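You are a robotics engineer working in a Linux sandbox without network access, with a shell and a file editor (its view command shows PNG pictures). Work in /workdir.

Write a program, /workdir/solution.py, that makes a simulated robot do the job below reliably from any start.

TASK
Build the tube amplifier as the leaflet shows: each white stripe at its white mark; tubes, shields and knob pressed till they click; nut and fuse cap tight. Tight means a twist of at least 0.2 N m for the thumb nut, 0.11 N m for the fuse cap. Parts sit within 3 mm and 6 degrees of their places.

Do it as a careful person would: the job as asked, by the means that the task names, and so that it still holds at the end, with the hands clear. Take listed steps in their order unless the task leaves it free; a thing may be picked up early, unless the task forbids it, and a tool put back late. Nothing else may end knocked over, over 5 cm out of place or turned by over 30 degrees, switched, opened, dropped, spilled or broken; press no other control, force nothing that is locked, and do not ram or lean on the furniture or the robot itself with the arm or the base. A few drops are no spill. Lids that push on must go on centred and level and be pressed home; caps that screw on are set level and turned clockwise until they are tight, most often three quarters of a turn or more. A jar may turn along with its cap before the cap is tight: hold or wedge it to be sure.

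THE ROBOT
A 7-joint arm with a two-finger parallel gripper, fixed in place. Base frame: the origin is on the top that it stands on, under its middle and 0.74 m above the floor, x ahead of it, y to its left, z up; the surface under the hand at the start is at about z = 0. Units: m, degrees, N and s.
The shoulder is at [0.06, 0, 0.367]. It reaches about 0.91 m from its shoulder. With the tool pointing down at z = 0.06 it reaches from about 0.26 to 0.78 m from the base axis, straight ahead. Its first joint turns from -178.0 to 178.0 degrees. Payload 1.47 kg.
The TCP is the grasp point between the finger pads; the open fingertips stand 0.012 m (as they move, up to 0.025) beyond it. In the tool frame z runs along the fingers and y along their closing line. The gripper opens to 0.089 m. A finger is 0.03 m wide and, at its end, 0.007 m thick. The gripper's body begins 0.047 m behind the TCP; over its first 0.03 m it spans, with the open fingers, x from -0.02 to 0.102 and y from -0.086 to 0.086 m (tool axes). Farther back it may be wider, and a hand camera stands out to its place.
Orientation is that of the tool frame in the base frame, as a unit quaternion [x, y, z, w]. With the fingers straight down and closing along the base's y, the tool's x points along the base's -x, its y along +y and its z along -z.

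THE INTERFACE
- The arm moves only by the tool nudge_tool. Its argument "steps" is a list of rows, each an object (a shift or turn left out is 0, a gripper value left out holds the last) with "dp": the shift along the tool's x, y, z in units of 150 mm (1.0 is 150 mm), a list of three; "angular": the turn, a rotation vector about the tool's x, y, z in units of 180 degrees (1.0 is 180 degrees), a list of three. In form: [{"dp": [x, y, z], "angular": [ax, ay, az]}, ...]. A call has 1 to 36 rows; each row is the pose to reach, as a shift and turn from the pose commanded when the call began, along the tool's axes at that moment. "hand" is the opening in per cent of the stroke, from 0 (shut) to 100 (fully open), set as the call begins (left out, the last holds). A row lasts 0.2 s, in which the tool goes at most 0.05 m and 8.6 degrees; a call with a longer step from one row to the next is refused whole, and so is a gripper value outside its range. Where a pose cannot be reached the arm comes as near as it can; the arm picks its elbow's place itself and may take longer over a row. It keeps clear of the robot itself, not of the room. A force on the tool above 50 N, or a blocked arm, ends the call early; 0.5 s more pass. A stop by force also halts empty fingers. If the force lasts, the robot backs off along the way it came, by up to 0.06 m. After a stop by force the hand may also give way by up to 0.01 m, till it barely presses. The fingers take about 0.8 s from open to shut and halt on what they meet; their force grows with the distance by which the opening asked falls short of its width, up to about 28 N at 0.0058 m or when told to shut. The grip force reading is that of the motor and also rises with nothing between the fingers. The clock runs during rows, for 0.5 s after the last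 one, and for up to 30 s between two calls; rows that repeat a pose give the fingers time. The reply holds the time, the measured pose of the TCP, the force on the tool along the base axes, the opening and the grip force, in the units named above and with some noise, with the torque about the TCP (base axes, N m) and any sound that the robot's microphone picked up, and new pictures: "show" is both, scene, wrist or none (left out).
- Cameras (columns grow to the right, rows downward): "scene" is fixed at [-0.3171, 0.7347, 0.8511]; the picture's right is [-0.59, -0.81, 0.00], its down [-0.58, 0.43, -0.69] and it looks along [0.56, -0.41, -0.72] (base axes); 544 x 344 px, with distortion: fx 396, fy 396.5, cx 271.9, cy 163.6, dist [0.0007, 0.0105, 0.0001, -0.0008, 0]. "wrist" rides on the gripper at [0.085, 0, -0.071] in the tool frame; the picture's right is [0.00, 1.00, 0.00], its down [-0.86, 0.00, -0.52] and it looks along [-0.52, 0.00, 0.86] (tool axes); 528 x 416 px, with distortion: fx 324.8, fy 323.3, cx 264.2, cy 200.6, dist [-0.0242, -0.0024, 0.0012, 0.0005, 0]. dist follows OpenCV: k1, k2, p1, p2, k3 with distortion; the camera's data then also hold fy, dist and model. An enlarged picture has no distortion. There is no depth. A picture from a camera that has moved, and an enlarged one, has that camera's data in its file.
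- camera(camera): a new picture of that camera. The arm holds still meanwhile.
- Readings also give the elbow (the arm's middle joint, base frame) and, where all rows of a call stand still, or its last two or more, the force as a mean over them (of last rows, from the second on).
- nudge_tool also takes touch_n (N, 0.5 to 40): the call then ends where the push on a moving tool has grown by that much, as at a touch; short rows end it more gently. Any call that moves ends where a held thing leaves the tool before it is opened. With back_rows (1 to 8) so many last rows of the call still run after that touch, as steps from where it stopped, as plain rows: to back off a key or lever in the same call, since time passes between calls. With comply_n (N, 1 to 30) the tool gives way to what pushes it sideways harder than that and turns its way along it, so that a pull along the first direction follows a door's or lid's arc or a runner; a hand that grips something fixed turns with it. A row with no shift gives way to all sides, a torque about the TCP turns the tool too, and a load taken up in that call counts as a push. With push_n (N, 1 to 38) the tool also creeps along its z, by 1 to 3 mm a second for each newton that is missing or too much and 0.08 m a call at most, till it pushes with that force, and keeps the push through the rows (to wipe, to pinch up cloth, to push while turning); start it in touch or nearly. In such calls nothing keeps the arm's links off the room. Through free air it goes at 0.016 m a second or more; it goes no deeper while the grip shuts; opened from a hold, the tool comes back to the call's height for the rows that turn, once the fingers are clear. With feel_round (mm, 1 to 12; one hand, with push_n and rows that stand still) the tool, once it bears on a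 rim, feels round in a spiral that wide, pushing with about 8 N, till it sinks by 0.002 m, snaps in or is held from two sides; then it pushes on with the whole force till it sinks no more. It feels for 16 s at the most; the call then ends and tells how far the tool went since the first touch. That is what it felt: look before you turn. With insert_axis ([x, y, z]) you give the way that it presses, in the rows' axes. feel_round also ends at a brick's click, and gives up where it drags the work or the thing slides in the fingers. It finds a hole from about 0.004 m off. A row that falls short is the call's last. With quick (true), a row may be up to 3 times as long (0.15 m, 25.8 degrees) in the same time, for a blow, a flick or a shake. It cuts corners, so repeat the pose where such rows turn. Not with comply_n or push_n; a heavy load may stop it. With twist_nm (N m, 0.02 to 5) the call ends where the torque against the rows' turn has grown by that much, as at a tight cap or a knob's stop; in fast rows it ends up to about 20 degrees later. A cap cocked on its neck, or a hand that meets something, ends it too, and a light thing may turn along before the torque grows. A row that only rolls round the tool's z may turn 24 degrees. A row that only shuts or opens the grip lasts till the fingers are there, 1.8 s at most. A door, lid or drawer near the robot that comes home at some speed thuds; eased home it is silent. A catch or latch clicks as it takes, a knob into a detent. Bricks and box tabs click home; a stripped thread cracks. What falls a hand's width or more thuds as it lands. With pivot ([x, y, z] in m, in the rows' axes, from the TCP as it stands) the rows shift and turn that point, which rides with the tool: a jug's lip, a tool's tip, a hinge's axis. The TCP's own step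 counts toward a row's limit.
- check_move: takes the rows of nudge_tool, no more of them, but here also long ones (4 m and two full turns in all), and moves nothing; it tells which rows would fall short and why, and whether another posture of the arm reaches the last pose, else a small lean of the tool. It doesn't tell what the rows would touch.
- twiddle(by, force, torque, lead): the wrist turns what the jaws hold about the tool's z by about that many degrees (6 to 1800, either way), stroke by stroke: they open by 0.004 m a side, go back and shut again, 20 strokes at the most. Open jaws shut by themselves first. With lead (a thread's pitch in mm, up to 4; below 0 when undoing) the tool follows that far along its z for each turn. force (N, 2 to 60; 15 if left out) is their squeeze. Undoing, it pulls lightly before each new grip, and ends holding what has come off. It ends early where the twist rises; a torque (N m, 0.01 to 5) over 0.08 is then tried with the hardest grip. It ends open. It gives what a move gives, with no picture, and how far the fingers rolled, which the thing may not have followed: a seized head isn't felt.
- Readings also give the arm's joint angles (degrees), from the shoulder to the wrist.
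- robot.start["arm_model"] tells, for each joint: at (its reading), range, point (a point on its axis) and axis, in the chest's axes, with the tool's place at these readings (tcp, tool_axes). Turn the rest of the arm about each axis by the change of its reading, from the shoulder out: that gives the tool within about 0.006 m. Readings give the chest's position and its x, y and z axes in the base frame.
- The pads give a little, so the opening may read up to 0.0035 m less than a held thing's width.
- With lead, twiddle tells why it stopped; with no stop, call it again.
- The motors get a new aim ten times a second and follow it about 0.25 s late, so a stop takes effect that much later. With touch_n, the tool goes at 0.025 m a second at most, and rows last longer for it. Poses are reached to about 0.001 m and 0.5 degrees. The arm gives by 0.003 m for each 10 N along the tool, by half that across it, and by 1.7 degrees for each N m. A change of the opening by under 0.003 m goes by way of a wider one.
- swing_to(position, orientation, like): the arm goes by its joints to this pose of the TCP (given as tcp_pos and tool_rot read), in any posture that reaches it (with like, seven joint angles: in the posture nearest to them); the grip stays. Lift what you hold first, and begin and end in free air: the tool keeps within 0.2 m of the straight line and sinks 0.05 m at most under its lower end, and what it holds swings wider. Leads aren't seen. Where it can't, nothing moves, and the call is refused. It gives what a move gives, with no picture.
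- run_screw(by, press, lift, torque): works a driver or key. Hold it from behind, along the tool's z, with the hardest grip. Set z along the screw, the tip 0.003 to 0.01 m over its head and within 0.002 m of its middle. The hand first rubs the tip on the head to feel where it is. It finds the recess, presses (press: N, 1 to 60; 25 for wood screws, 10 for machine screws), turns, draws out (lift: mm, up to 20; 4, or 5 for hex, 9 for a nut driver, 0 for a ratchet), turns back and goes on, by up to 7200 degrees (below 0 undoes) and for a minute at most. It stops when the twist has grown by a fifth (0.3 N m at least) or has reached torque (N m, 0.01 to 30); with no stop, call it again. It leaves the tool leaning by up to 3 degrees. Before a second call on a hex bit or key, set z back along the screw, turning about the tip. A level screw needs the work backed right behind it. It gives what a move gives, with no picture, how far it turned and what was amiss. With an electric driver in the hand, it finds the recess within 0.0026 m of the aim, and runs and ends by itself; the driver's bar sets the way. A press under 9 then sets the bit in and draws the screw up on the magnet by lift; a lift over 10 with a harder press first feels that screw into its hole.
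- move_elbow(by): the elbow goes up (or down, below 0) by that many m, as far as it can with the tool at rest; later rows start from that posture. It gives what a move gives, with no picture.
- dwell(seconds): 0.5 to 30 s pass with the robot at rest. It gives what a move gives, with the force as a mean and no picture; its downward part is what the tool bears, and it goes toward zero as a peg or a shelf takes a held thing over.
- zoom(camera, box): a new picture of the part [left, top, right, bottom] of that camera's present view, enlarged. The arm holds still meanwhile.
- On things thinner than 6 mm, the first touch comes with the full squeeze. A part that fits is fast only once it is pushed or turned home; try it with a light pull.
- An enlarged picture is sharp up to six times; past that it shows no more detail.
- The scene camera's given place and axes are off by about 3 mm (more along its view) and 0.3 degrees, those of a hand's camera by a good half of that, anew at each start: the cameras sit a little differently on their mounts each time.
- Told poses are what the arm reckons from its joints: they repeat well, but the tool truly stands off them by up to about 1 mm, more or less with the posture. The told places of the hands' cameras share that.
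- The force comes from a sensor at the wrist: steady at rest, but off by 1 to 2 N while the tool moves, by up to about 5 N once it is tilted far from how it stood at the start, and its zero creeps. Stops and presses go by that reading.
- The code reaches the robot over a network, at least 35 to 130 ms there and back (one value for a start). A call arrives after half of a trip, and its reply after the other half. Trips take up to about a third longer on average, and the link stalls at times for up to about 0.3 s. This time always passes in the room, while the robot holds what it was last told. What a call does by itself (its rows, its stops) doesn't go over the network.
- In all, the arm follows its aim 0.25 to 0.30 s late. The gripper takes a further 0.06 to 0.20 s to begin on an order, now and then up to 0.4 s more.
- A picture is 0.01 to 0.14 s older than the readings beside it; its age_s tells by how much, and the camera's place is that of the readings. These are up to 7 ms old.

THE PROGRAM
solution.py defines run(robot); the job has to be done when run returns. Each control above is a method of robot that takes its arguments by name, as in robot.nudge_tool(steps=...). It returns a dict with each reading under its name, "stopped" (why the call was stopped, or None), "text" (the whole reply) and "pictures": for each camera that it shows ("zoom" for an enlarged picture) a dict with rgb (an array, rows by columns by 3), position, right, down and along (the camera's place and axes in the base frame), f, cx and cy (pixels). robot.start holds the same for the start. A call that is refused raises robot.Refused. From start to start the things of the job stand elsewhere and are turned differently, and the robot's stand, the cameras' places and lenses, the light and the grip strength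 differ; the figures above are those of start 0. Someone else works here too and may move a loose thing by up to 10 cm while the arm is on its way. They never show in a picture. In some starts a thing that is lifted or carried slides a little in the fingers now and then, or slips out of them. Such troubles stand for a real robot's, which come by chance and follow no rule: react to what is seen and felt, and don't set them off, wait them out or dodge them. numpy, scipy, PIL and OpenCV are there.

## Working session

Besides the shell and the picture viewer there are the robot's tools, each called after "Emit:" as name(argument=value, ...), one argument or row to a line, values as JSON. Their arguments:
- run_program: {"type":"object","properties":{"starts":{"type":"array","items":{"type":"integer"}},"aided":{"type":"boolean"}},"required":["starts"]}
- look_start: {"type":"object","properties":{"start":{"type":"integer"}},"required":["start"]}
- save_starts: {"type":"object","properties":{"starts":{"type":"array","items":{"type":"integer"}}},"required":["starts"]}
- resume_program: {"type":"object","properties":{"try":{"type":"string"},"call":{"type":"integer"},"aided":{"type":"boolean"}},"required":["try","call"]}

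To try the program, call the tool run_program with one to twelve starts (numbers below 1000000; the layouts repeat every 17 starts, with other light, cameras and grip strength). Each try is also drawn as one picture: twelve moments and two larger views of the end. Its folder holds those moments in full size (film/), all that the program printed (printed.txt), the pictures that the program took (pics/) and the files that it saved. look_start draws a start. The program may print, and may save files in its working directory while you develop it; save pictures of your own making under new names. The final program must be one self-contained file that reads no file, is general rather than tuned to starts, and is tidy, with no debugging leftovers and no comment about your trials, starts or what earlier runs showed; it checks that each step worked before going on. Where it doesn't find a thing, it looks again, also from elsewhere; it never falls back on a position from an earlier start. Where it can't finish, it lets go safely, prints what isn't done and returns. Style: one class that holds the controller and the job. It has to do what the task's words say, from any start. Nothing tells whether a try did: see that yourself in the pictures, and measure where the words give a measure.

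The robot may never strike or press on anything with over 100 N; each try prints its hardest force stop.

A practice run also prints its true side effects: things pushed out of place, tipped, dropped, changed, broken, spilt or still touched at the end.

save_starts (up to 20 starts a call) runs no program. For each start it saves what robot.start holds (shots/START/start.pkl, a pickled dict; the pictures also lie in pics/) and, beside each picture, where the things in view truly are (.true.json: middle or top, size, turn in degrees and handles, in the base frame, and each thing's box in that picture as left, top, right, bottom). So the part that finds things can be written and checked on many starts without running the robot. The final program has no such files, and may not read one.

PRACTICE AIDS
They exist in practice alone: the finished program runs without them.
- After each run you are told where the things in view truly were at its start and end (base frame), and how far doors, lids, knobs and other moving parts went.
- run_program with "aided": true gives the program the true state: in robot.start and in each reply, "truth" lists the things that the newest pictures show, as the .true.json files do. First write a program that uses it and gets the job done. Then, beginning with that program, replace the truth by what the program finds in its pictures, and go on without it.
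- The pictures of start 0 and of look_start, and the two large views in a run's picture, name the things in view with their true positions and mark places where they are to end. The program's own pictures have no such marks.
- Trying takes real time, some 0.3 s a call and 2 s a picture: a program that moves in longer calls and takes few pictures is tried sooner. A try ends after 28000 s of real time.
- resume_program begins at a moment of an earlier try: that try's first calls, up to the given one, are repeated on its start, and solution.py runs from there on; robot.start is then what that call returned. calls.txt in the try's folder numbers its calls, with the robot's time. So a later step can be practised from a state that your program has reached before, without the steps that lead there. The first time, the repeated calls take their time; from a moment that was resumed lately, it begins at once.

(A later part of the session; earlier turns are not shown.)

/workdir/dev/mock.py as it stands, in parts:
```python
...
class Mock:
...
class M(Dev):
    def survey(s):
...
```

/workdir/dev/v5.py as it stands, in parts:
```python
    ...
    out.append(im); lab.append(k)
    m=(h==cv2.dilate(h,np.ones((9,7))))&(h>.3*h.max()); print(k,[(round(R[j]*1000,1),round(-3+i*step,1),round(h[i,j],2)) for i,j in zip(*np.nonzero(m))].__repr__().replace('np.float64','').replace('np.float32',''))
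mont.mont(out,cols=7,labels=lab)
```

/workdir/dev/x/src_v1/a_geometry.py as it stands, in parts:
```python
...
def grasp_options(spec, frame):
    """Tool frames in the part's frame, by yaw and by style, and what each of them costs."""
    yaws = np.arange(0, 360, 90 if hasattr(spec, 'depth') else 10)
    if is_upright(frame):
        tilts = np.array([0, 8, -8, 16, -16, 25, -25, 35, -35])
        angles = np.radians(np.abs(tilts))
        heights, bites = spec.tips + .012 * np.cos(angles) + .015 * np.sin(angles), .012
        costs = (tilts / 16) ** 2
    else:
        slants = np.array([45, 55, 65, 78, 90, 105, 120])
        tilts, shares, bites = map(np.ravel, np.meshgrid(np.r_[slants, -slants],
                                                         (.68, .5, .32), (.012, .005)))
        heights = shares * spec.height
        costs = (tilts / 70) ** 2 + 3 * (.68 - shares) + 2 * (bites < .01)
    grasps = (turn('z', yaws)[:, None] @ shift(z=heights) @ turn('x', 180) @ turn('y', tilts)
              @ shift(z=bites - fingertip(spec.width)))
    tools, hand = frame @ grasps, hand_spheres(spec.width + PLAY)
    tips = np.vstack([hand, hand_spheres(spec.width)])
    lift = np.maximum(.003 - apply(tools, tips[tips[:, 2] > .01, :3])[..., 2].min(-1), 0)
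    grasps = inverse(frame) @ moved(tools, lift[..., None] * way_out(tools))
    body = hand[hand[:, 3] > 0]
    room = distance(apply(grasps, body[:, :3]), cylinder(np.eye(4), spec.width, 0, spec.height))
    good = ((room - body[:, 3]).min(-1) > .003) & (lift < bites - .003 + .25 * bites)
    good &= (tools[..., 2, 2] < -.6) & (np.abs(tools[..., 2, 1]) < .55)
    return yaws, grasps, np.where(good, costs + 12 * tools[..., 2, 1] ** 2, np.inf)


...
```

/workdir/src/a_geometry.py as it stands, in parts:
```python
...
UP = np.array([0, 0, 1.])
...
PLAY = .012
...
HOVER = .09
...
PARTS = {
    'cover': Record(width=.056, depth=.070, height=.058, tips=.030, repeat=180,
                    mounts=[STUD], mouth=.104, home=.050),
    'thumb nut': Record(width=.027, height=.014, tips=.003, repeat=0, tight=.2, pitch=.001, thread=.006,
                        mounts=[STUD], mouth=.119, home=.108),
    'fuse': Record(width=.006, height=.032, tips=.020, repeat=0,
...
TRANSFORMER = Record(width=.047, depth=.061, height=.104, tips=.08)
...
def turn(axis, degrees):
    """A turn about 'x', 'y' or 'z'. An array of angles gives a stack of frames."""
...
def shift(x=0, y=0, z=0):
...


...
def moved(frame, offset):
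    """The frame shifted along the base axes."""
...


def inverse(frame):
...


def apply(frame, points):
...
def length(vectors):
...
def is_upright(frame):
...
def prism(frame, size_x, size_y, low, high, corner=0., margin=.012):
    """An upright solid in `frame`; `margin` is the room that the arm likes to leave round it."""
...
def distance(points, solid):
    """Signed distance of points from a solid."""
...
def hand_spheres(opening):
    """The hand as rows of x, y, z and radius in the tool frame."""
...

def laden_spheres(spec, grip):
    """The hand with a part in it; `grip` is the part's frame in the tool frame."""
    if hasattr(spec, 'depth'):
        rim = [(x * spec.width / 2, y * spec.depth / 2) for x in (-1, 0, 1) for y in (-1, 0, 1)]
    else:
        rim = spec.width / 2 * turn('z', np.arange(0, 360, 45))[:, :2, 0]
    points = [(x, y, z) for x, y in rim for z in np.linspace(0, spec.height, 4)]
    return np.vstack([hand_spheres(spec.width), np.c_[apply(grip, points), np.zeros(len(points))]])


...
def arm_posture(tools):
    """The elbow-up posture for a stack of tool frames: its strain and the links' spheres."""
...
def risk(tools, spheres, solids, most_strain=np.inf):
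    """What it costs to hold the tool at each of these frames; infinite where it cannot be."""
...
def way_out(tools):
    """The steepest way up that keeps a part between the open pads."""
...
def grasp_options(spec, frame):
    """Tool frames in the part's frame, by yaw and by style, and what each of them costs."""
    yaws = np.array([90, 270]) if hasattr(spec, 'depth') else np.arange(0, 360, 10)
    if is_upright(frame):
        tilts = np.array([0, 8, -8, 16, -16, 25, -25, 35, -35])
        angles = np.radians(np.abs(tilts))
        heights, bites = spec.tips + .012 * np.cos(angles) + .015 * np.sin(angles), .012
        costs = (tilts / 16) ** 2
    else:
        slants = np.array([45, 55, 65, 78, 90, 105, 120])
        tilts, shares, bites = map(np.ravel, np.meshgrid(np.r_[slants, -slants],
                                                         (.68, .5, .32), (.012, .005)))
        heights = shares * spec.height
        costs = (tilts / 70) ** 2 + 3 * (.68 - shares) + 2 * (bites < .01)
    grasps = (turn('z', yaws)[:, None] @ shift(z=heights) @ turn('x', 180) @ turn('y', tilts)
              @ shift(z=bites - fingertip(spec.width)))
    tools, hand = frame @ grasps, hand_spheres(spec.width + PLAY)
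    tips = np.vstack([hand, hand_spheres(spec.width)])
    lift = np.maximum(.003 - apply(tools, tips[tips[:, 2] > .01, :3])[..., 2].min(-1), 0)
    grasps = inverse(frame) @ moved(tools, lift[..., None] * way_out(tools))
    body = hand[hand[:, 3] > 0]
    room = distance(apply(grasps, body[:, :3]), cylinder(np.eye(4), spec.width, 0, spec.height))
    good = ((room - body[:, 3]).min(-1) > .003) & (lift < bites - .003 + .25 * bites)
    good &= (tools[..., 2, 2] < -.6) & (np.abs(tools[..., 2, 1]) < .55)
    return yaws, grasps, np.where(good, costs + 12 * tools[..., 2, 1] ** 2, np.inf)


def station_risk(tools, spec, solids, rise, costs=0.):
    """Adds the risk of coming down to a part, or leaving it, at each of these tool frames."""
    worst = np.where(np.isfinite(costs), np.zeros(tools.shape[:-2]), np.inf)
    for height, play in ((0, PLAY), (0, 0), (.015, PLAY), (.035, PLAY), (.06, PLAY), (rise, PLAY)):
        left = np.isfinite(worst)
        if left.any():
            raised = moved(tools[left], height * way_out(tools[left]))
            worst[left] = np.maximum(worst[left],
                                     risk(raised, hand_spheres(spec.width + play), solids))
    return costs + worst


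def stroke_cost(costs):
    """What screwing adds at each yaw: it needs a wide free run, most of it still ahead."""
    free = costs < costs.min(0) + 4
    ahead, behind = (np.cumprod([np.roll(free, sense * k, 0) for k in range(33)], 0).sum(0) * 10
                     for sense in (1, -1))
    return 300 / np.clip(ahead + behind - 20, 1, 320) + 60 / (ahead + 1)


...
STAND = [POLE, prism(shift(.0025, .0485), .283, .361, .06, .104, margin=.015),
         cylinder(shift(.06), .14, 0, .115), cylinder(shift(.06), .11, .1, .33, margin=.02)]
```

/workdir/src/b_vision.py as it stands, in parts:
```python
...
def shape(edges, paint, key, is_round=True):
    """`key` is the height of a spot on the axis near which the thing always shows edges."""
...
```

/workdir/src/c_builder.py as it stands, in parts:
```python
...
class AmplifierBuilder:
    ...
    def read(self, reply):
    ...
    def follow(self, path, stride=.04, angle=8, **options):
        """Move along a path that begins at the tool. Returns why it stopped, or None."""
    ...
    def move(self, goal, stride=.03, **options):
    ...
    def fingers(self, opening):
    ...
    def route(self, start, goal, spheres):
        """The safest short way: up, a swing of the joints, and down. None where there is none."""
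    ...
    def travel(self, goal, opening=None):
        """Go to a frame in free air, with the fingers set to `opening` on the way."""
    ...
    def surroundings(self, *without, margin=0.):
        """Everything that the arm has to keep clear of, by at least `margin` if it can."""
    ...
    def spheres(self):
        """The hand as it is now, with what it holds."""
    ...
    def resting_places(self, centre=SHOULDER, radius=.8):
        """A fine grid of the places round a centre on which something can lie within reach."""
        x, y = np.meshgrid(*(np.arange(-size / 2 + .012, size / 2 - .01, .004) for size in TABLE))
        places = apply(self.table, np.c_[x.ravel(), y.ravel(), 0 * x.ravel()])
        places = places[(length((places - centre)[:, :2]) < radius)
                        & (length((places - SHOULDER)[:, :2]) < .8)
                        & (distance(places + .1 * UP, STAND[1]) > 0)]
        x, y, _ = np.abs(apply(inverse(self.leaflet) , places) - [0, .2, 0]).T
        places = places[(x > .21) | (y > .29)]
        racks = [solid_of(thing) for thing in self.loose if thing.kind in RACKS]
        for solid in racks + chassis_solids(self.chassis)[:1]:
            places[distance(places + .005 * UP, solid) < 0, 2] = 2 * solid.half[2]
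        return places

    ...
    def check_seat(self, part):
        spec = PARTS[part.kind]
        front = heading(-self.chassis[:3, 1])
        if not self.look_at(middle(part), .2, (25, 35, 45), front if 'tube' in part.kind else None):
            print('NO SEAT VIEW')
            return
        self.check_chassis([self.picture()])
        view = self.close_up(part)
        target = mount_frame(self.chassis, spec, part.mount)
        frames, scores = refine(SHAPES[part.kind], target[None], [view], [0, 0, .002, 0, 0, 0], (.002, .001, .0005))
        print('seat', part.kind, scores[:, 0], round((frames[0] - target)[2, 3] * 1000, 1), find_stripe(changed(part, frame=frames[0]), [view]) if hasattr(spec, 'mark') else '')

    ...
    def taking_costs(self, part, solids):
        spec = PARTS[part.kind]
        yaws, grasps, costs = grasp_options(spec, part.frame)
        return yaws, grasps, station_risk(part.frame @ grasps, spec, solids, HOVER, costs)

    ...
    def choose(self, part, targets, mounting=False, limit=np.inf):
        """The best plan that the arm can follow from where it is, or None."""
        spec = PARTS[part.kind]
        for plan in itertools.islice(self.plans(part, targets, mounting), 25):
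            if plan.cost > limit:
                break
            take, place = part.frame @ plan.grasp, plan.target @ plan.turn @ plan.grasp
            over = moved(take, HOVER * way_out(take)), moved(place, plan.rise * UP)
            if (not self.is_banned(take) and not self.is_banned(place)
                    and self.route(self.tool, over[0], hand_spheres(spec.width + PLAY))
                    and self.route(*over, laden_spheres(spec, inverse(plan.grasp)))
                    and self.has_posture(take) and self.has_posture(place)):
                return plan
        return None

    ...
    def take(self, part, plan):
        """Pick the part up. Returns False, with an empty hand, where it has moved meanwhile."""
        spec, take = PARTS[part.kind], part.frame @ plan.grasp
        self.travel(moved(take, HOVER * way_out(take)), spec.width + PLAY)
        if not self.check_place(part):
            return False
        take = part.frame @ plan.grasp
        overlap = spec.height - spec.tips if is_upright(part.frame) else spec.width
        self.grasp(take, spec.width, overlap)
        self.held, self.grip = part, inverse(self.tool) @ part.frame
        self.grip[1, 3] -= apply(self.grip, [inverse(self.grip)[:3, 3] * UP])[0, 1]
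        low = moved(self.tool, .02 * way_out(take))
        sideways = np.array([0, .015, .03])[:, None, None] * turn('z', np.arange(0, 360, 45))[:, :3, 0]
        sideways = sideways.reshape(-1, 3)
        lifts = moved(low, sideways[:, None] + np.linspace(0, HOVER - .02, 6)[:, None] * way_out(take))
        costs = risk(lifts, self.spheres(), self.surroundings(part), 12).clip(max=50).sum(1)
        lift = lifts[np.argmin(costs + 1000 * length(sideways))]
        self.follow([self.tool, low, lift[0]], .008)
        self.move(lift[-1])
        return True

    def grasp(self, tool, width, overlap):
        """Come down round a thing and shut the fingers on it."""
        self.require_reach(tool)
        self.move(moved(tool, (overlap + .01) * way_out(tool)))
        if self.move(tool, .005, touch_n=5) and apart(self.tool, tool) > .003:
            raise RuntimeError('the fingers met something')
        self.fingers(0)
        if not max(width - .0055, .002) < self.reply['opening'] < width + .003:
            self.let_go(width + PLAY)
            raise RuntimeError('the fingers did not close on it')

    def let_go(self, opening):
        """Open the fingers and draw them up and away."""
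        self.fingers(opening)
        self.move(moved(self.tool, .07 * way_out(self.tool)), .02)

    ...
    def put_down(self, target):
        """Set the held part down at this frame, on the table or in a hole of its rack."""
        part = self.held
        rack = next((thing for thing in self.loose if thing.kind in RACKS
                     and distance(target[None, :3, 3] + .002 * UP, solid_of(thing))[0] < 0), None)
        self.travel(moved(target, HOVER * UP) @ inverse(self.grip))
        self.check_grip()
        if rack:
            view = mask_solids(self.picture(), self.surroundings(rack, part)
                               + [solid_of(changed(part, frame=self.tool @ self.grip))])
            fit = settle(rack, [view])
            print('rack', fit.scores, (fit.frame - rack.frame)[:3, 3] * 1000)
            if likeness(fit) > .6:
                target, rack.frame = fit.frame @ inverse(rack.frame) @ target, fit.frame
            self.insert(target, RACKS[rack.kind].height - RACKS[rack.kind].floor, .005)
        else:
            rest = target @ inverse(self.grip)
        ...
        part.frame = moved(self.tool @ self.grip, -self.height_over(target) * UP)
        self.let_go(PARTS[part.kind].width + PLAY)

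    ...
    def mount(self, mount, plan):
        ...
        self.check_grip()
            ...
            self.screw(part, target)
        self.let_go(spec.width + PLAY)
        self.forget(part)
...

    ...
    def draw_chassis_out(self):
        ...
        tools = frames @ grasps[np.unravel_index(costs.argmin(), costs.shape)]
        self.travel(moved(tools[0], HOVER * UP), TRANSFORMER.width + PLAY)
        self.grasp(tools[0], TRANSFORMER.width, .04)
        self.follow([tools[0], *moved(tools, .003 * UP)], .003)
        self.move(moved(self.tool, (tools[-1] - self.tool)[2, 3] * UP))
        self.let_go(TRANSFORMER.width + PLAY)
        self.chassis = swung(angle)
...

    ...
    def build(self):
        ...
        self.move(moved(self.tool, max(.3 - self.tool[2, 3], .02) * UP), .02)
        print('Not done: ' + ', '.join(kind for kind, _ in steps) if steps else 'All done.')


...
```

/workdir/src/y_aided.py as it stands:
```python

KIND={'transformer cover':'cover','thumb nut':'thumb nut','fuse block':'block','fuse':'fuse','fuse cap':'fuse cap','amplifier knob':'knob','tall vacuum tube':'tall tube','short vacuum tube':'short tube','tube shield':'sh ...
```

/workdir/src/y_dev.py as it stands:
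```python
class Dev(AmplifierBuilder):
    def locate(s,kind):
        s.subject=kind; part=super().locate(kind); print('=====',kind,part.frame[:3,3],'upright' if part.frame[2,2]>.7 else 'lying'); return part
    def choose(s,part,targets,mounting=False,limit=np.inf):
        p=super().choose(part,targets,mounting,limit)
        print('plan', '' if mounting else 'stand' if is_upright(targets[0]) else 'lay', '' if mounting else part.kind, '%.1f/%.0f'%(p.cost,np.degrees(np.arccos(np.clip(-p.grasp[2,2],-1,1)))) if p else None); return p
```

View /workdir/pics/a.png

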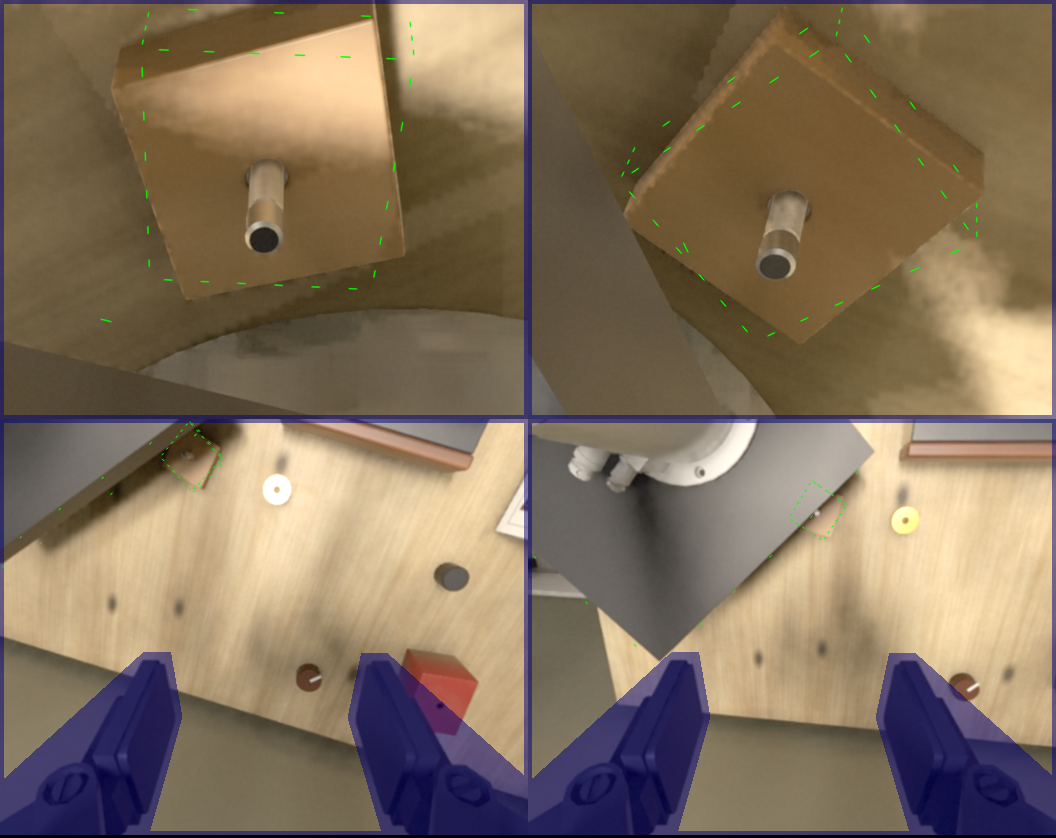

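```bash
cd /workdir && python3 - <<'E'
p='src/a_geometry.py'; s=open(p).read()
def swap(a,b,new):
    global s
    i=s.index(a); j=s.index(b,i); s=s[:i]+new+s[j:]
def rep(a,b,n=1):
    global s
    assert s.count(a)>=1,a; s=s.replace(a,b)
rep('''def laden_spheres(spec, grip):''','''def span(spec, grip=None):
    """A part's width between the pads in this grip, or else in the widest."""
    return spec.width if grip is not None and abs(grip[1, 1]) < .7 else getattr(spec, 'depth', spec.width)


def laden_spheres(spec, grip):''')
rep("np.vstack([hand_spheres(spec.width), np.c_[apply(grip","np.vstack([hand_spheres(span(spec, grip)), np.c_[apply(grip")
rep("yaws = np.array([90, 270]) if hasattr(spec, 'depth') else np.arange(0, 360, 10)","yaws = np.arange(0, 360, 90 if hasattr(spec, 'depth') else 10)")
rep("tilts = np.array([0, 8, -8, 16, -16, 25, -25, 35, -35])","tilts = np.array([0, 8, -8, 16, -16, 25, -25, 35, -35, 45, -45, 55, -55])")
rep("good &= (tools[..., 2, 2] < -.6)","good &= (tools[..., 2, 2] < -.55)")
swap("def station_risk(","def stroke_cost",'''def station_risk(tools, spec, solids, rise=None, costs=0.):
    """Adds the risk of setting a part down from `rise` at these tool frames, or else of taking it."""
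    stops = [(0, 0, PLAY), (0, 0, 0)]
    if rise is None:
        stops += [(.02, 0, 0), (0, .02, PLAY), (0, .05, PLAY), (.02, .06, 0), (0, HOVER, PLAY)]
    else:
        stops += [(up, 0, PLAY) for up in (.015, .035, .06, rise)]
    worst = np.where(np.isfinite(costs), np.zeros(tools.shape[:-2]), np.inf)
    for up, back, play in stops:
        left = np.isfinite(worst)
        if left.any():
            there = moved(tools[left] @ shift(z=-back), up * way_out(tools[left]))
            worst[left] = np.maximum(worst[left], risk(there, hand_spheres(span(spec) + play), solids))
    return costs + worst


''')
open(p,'w').write(s)
p='src/c_builder.py'; s=open(p).read()
rep("station_risk(part.frame @ grasps, spec, solids, HOVER, costs)","station_risk(part.frame @ grasps, spec, solids, costs=costs)")
rep("over = moved(take, HOVER * way_out(take)), moved","over = take @ shift(z=-HOVER), moved")
rep("hand_spheres(spec.width + PLAY))\n                    and self.route(*over","hand_spheres(span(spec) + PLAY))\n                    and self.route(*over")
rep('''        spec, take = PARTS[part.kind], part.frame @ plan.grasp
        self.travel(moved(take, HOVER * way_out(take)), spec.width + PLAY)
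''','''        spec = PARTS[part.kind]
        width = span(spec, plan.grasp)
        self.travel(part.frame @ plan.grasp @ shift(z=-HOVER), width + PLAY)
''')
rep('''        overlap = spec.height - spec.tips if is_upright(part.frame) else spec.width
        self.grasp(take, spec.width, overlap)
''','''        self.grasp(take, width, spec.height - spec.tips if is_upright(part.frame) else width)
''')
rep("sideways = np.array([0, .015, .03])","sideways = np.array([0, .015, .03, .05])")
rep("self.move(moved(tool, (overlap + .01) * way_out(tool)))","self.move(tool @ shift(z=-overlap - .015))")
rep("self.let_go(width + PLAY)\n            raise","self.fingers(width + PLAY)\n            self.move(tool @ shift(z=-HOVER), .02)\n            raise")
rep("self.let_go(PARTS[part.kind].width + PLAY)","self.let_go()")
rep("self.let_go(spec.width + PLAY)","self.let_go()")
rep('''    def let_go(self, opening):
        """Open the fingers and draw them up and away."""
        self.fingers(opening)
''','''    def let_go(self):
        """Open the fingers and draw them up and away."""
        self.fingers(self.reply['opening'] + PLAY)
''')
rep("self.let_go(TRANSFORMER.width + PLAY)","self.let_go()")
rep('''        self.travel(moved(tools[0], HOVER * UP), TRANSFORMER.width + PLAY)
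        self.grasp(tools[0], TRANSFORMER.width, .04)
''','''        width = span(TRANSFORMER, inverse(tools[0]) @ frames[0])
        self.travel(moved(tools[0], HOVER * UP), width + PLAY)
        self.grasp(tools[0], width, .04)
''')
rep("& (distance(places + .1 * UP, STAND[1]) > 0)]","& (distance(places + .08 * UP, UNDER_STAND) > 0)]")
open(p,'w').write(s)
p='src/a_geometry.py'; s=open(p).read()
s=s.rstrip('\n')+'\nUNDER_STAND = prism(shift(.0025, .0485), .24, .31, 0, .104)\n'
open(p,'w').write(s)
E
dev/mk.sh y_aided.py y_dev.py; bash dev/mall.sh | sed 's/tall stand tall/T:stand/g; s/All done./OK/'
```

```text
1749 /workdir/solution.py
0 15s cpu, 427 robot | cover 1.8/16 | nut 8.7/16 | fuse 2.3/16 | cap 5.8/16 | knob 8.7/25 | tall 0.1/0 | T:stand 1.0/55 | tall 0.0/0 | short 0.9/8 | short 0.0/0 | shield 1.4/8 | shield 2.1/16 OK 
1 15s cpu, 428 robot | cover 0.6/8 | nut 5.7/8 | fuse 2.6/25 | cap 4.2/16 | knob 4.4/16 | T:stand 0.6/45 | tall 0.0/0 | T:stand 0.6/45 | tall 0.0/0 | short 0.5/8 | short 0.0/0 | shield 1.0/8 | shield 1.0/8 OK 
2 18s cpu, 482 robot drag 1.1 | cover 0.3/8 | nut 4.8/8 | fuse 1.9/16 | cap 5.2/16 | knob 2.4/8 | T:stand 2.0/65 | tall 0.3/8 | T:stand 1.1/65 | tall 0.3/8 | short 2.2/16 | short 3.7/25 | shield 3.1/16 | shield 2.5/16 OK 
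3 16s cpu, 439 robot drag 1.3 | cover 0.3/8 | nut 4.9/8 | fuse 2.2/16 | cap 5.8/16 | knob 2.8/16 | tall 0.3/8 | T:stand 1.0/55 | tall 0.0/0 | short 2.1/16 | short 0.6/8 | shield 2.3/16 | shield 1.2/8 OK 
4 16s cpu, 419 robot drag 2.5 | cover 1.1/16 | nut 5.7/8 | fuse 2.5/16 | cap 6.4/16 | knob 3.0/16 | tall 0.3/8 | tall 0.0/0 | short 2.1/16 | short 0.6/8 | shield 2.4/16 | shield 1.2/8 OK 
5 20s cpu, 499 robot | cover 0.0/0 | nut 7.6/16 | fuse 3.3/25 | cap 3.1/16 | knob 1.4/8 | T:stand None lay tall None stand shield 0.1/0 | T:stand None lay tall 2.3/105 | T:stand 1.0/45 | tall 0.0/0 | T:stand 2.6/90 | tall 0.0/0 | short 0.4/8 | short 0.2/0 | shield 1.1/8 | shield 0.6/0 OK 
6 15s cpu, 417 robot | cover 0.9/8 | nut 6.0/8 | fuse 2.6/25 | cap 6.2/25 | knob 7.2/25 | tall 0.2/0 | T:stand 2.2/65 | tall 0.0/0 | short 1.9/16 | short 0.3/8 | shield 1.8/8 | shield 0.6/0 OK 
7 15s cpu, 443 robot drag 1.1 | cover 0.3/8 | nut 4.9/8 | fuse 2.2/16 | cap 6.0/16 | knob 5.6/25 | tall 0.3/8 | T:stand 2.3/90 | tall 0.0/0 | short 2.3/16 | short 1.1/16 | shield 2.6/16 | shield 1.8/8 OK 
8 15s cpu, 471 robot | cover 1.0/8 | nut 6.3/16 | fuse 2.8/25 | cap 7.4/25 | knob 9.4/25 | T:stand 1.1/65 | tall 0.3/8 | T:stand 1.7/55 | tall 0.0/0 | short 2.3/16 | short stand short 0.9/45 | short 0.4/8 | shield 2.5/16 | shield 1.0/8 OK 
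9 20s cpu, 530 robot stand nut 0.0/0 drag 0.9 | cover 0.3/8 | nut 4.8/8 | fuse 2.1/16 | cap 5.4/16 | knob None stand knob 0.8/8 | knob 2.3/16 | tall 0.3/8 | T:stand None lay tall 2.3/105 | T:stand 1.0/45 | tall 0.3/0 | short 2.1/16 | short 1.3/16 | shield 3.0/16 | shield 2.3/16 OK 
10 17s cpu, 447 robot | cover 0.2/0 | nut 4.7/0 | fuse 1.6/16 | cap 4.4/16 | knob 2.1/8 | tall 0.3/8 | T:stand 3.8/90 | tall 0.1/0 | short 1.6/16 | short stand short 2.1/65 | short 1.1/16 | shield 2.5/16 | shield 2.1/16 OK 
11 18s cpu, 423 robot | cover 1.2/8 | nut 6.3/8 | fuse 1.8/16 | cap 5.3/16 | knob 15.7/25 | tall 0.0/0 | T:stand 1.4/45 | tall 0.0/0 | short 0.7/8 | short 0.0/0 | shield 1.1/8 | shield 0.3/0 OK 
12 18s cpu, 452 robot | cover 0.3/8 | nut 5.6/8 | fuse 1.0/16 | cap 3.5/16 | knob 2.0/16 | T:stand 2.5/65 | tall 0.0/0 | T:stand 1.6/45 | tall 0.0/0 | short 0.3/8 | short 0.0/0 | shield 0.9/8 | shield 0.9/8 OK 
13 19s cpu, 533 robot stand cap 0.0/0 drag 1.2 | cover 0.3/8 | nut 4.8/8 | fuse 2.0/16 | cap 5.4/16 | knob 2.5/16 | T:stand 2.3/78 | tall 0.3/8 | T:stand 9.3/90 | tall 0.0/0 | short 2.1/16 | short stand short 1.6/78 | short 0.8/8 | shield 2.4/16 | shield 1.5/8 OK 
14 10s cpu, 189 robot | cover 0.0/0 | nut 5.7/16 | fuse None None fuse: there is no way to take it SEARCH | fuse None None fuse: there is no way to take it SEARCH | fuse None None fuse: there is no way to take it SEARCH | fuse None None fuse: there is no way to take it SEARCH | fuse None None fuse: there is no way to take it SEARCH | fuse None None fuse: there is no way to take it Not done: fuse, cap, knob, tall, tall, short, short, shield, shield 
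15 17s cpu, 463 robot | cover 0.0/0 | nut 4.5/0 | fuse 0.3/8 | cap 1.5/8 | knob 0.2/0 | T:stand 1.7/65 | tall 0.4/8 | T:stand None lay tall 2.8/90 | T:stand 1.0/45 | tall 0.3/8 | short 1.0/16 | short 2.6/16 | shield 1.9/8 | shield 2.9/16 OK 
16 23s cpu, 498 robot | cover 0.6/8 | nut 4.7/0 | fuse 2.8/25 | cap 6.9/16 | knob None stand knob 2.4/16 | knob 3.3/8 | T:stand None lay tall None stand shield 0.0/0 | T:stand 1.1/55 | tall 0.0/0 | T:stand 1.2/65 | tall 0.0/0 | short 0.0/0 | short 0.0/0 | shield 0.3/0 | shield 0.3/0 OK 
```

```bash
cd /workdir && cat > dev/w23.py <<'E'
import sys; sys.path[:0]=['/workdir','/workdir/dev']
from mock import *
np.set_printoptions(precision=1,suppress=True,linewidth=250)
k=14;kind='fuse'; spec=PARTS[kind]
r=Mock(k); b=M(r); b.k=k; r.b=b; b.survey(); part=[t for t in b.loose if t.kind==kind][0]; b.loose=[t for t in b.loose if t.kind not in('thumb nut','cover')]
y,g,c=grasp_options(spec,part.frame); T=part.frame@g; H=hand_spheres(spec.width+PLAY); tilts=[0, 8, -8, 16, -16, 25, -25, 35, -35, 45, -45, 55, -55]
for j in range(7,13):
    i=np.argmax(T[:,j,1,2]); t=T[i,j]; print(tilts[j],c[i,j],'cam z %.0f'%(1000*apply(t,[[.085,0,-.071]])[0,2]),'strain',arm_posture(t[None])[0], 'self',risk(t[None],H,[]))
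    for up,back in ((0,0),(.02,0),(0,.02),(.02,.06)):
        tt=moved(t@shift(z=-back),up*UP); o=[]
        for n,sol in enumerate(b.surroundings(part)):
            d=distance(apply(tt,H[:,:3]),sol)-H[:,3]
            if d.min()<.01: o.append((n,round(d.min()*1000,1),H[d.argmin()]*1000))
        print('    ',up,back,o)
E
python3 dev/w23.py | sed 's/np.float64//g; s/array//g'
```

```text
35 4.78515625 cam z 156 strain [inf] self [inf]
     0 0 [(1, (-1.2), ([ 15. , -24. ,  -4.9,   0. ])), (13, (5.7), ([-15. , -16. ,  25.1,   0. ]))]
     0.02 0 [(1, (-6.9), ([ 15. , -22. ,   5.1,   0. ]))]
     0 0.02 [(1, (-1.2), ([ 15. , -17. ,  15.1,   0. ]))]
     0.02 0.06 []
-35 4.78515625 cam z 58 strain [0.] self [0.]
     0 0 [(1, (-1.2), ([-15. ,  24. ,  -4.9,   0. ])), (13, (5.7), ([ 15. , -16. ,  25.1,   0. ]))]
     0.02 0 [(1, (-6.9), ([-15. , -22. ,   5.1,   0. ]))]
     0 0.02 [(1, (-1.2), ([-15. ,  17. ,  15.1,   0. ]))]
     0.02 0.06 []
45 7.91015625 cam z 158 strain [inf] self [inf]
     0 0 [(1, (2.9), ([ 15. , -24. ,  -4.9,   0. ])), (13, (5.8), ([-15. , -16. ,  25.1,   0. ]))]
     0.02 0 [(1, (-8.1), ([ 15. , -17. ,  15.1,   0. ]))]
     0 0.02 [(1, (2.9), ([ 15. , -17. ,  15.1,   0. ]))]
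     0.02 0.06 []
-45 7.91015625 cam z 38 strain [0.] self [0.]
     0 0 [(1, (2.9), ([-15. , -24. ,  -4.9,   0. ])), (13, (5.8), ([ 15. , -16. ,  25.1,   0. ]))]
     0.02 0 [(1, (-8.1), ([-15. , -17. ,  15.1,   0. ]))]
     0 0.02 [(1, (2.9), ([-15. , -17. ,  15.1,   0. ]))]
     0.02 0.06 []
55 11.81640625 cam z 157 strain [inf] self [inf]
     0 0 [(1, (4.1), ([ 15. , -22. ,   5.1,   0. ])), (13, (5.8), ([-15. , -16. ,  25.1,   0. ]))]
     0.02 0 [(1, (-9.5), ([ 15. , -17. ,  15.1,   0. ]))]
     0 0.02 [(1, (4.1), ([ 15. , -16. ,  25.1,   0. ]))]
     0.02 0.06 []
-55 11.81640625 cam z 18 strain [0.] self [0.]
     0 0 [(1, (4.1), ([-15. , -22. ,   5.1,   0. ])), (13, (5.8), ([ 15. , -16. ,  25.1,   0. ])), (14, (-5.3), ([ 91.,   0., -78.,  22.]))]
     0.02 0 [(1, (-9.5), ([-15. , -17. ,  15.1,   0. ]))]
     0 0.02 [(1, (4.1), ([-15. , -16. ,  25.1,   0. ])), (14, (6.2), ([ 91.,   0., -78.,  22.]))]
     0.02 0.06 []
```

```bash
cd /workdir && python3 - <<'E'
def swap(a,b,new):
    global s
    i=s.index(a); j=s.index(b,i); s=s[:i]+new+s[j:]
def rep(a,b,n=1):
    global s
    assert s.count(a)>=1,a; s=s.replace(a,b)
p='src/a_geometry.py'; s=open(p).read()
rep("stops += [(.02, 0, 0), (0, .02, PLAY), (0, .05, PLAY), (.02, .06, 0), (0, HOVER, PLAY)]","stops += [(0, back, PLAY) for back in (.02, .05, HOVER)] + [(.02, 0, 0)]")
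rep('''            worst[left] = np.maximum(worst[left], risk(there, hand_spheres(span(spec) + play), solids))
''','''            cost = risk(there, hand_spheres(span(spec) + play), solids)
            # A part that cannot be lifted where it stands can still be drawn aside first.
            worst[left] = np.maximum(worst[left], cost.clip(max=12 if up and rise is None else None))
''')
open(p,'w').write(s)
p='src/c_builder.py'; s=open(p).read()
swap("        low = moved(self.tool, .02 * way_out(take))","    def grasp(self",'''        self.lift(part)
        return True

    def lift(self, part):
        """Raise the held part: a little up, aside where something is overhead, and on up."""
        paths, costs, up = [], [], way_out(self.tool)
        for first, aside, angle in itertools.product((.02, .003), (0, .015, .025, .035),
                                                     range(0, 360, 30)):
            step = aside * turn('z', angle)[:3, 0]
            paths.append([first * up, *(step + np.linspace(first, HOVER, 6)[:, None] * up)])
            costs.append(600 * aside + 10 * (first < .02))
        paths = moved(self.tool, np.array(paths))
        solids = [solid for solid in self.surroundings(part)
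                  if distance((self.tool @ self.grip)[None, :3, 3] + .003 * UP, solid)[0] > 0]
        path = paths[np.argmin(risk(paths, self.spheres(), solids, 12).clip(max=50).sum(1) + costs)]
        self.follow([self.tool, *path[:2], moved(path[1], (path[1] - path[0])[2, 3] * UP + .02 * up - (path[1] - self.tool)[2, 3] * up)], .008)
        self.move(path[-1])

''')
rep('''        self.follow([self.tool, *path[:2], moved(path[1], (path[1] - path[0])[2, 3] * UP + .02 * up - (path[1] - self.tool)[2, 3] * up)], .008)
''','''        self.follow([self.tool, *path[:3]], .008)
''')
open(p,'w').write(s)
E
dev/mk.sh y_aided.py y_dev.py; cat >> dev/w23.py <<'E'
E
python3 - <<'E'
import sys; sys.path[:0]=['/workdir','/workdir/dev']
from mock import *
np.set_printoptions(precision=0,suppress=True,linewidth=250)
class N(M):
    def lift(s,p):
        t=s.tool; f=s.follow
        def g(path,*a,**k): print('LIFT',[((q-t)[:3,3]*1000) for q in path[1:]]) if len(path)>2 and length((path[2]-t)[:2,3])>.005 else None; return f(path,*a,**k)
        s.follow=g; super().lift(p); del s.follow
for k in (14,5,1):
    r=Mock(k); b=N(r); b.k=k; r.b=b; f=io.StringIO()
    with contextlib.redirect_stdout(f): b.build()
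    print([l for l in f.getvalue().split('\n') if l.startswith(('LIFT','plan','All','Not'))])
E
```

```text
1759 /workdir/solution.py
['plan   0.0/0', 'plan   5.7/16', 'plan   None', 'plan   19.9/45', 'LIFT [array([0., 0., 3.]), array([  0., -25.,   3.]), array([  0., -25.,  20.])]', 'plan   3.3/16', 'plan   1.9/16', 'plan   0.0/0', 'plan stand tall tube 2.4/55', 'plan   0.0/0', 'plan   0.3/8', 'plan   0.0/0', 'plan   1.0/8', 'plan   0.4/0', 'All done.']
['plan   0.0/0', 'plan   7.6/16', 'plan   3.3/25', 'plan   3.1/16', 'plan   1.4/8', 'plan stand tall tube None', 'plan lay tall tube None', 'plan stand shield 0.1/0', 'plan stand tall tube None', 'plan lay tall tube 2.3/105', 'plan stand tall tube 1.0/45', 'plan   0.0/0', 'plan stand tall tube 2.6/90', 'plan   0.0/0', 'plan   0.4/8', 'plan   0.2/0', 'plan   1.1/8', 'plan   0.6/0', 'All done.']
['plan   0.6/8', 'plan   5.7/8', 'plan   2.6/25', 'plan   4.2/16', 'plan   4.4/16', 'plan stand tall tube 0.6/45', 'plan   0.0/0', 'plan stand tall tube 0.6/45', 'plan   0.0/0', 'plan   0.5/8', 'plan   0.0/0', 'plan   1.0/8', 'plan   1.0/8', 'All done.']
```

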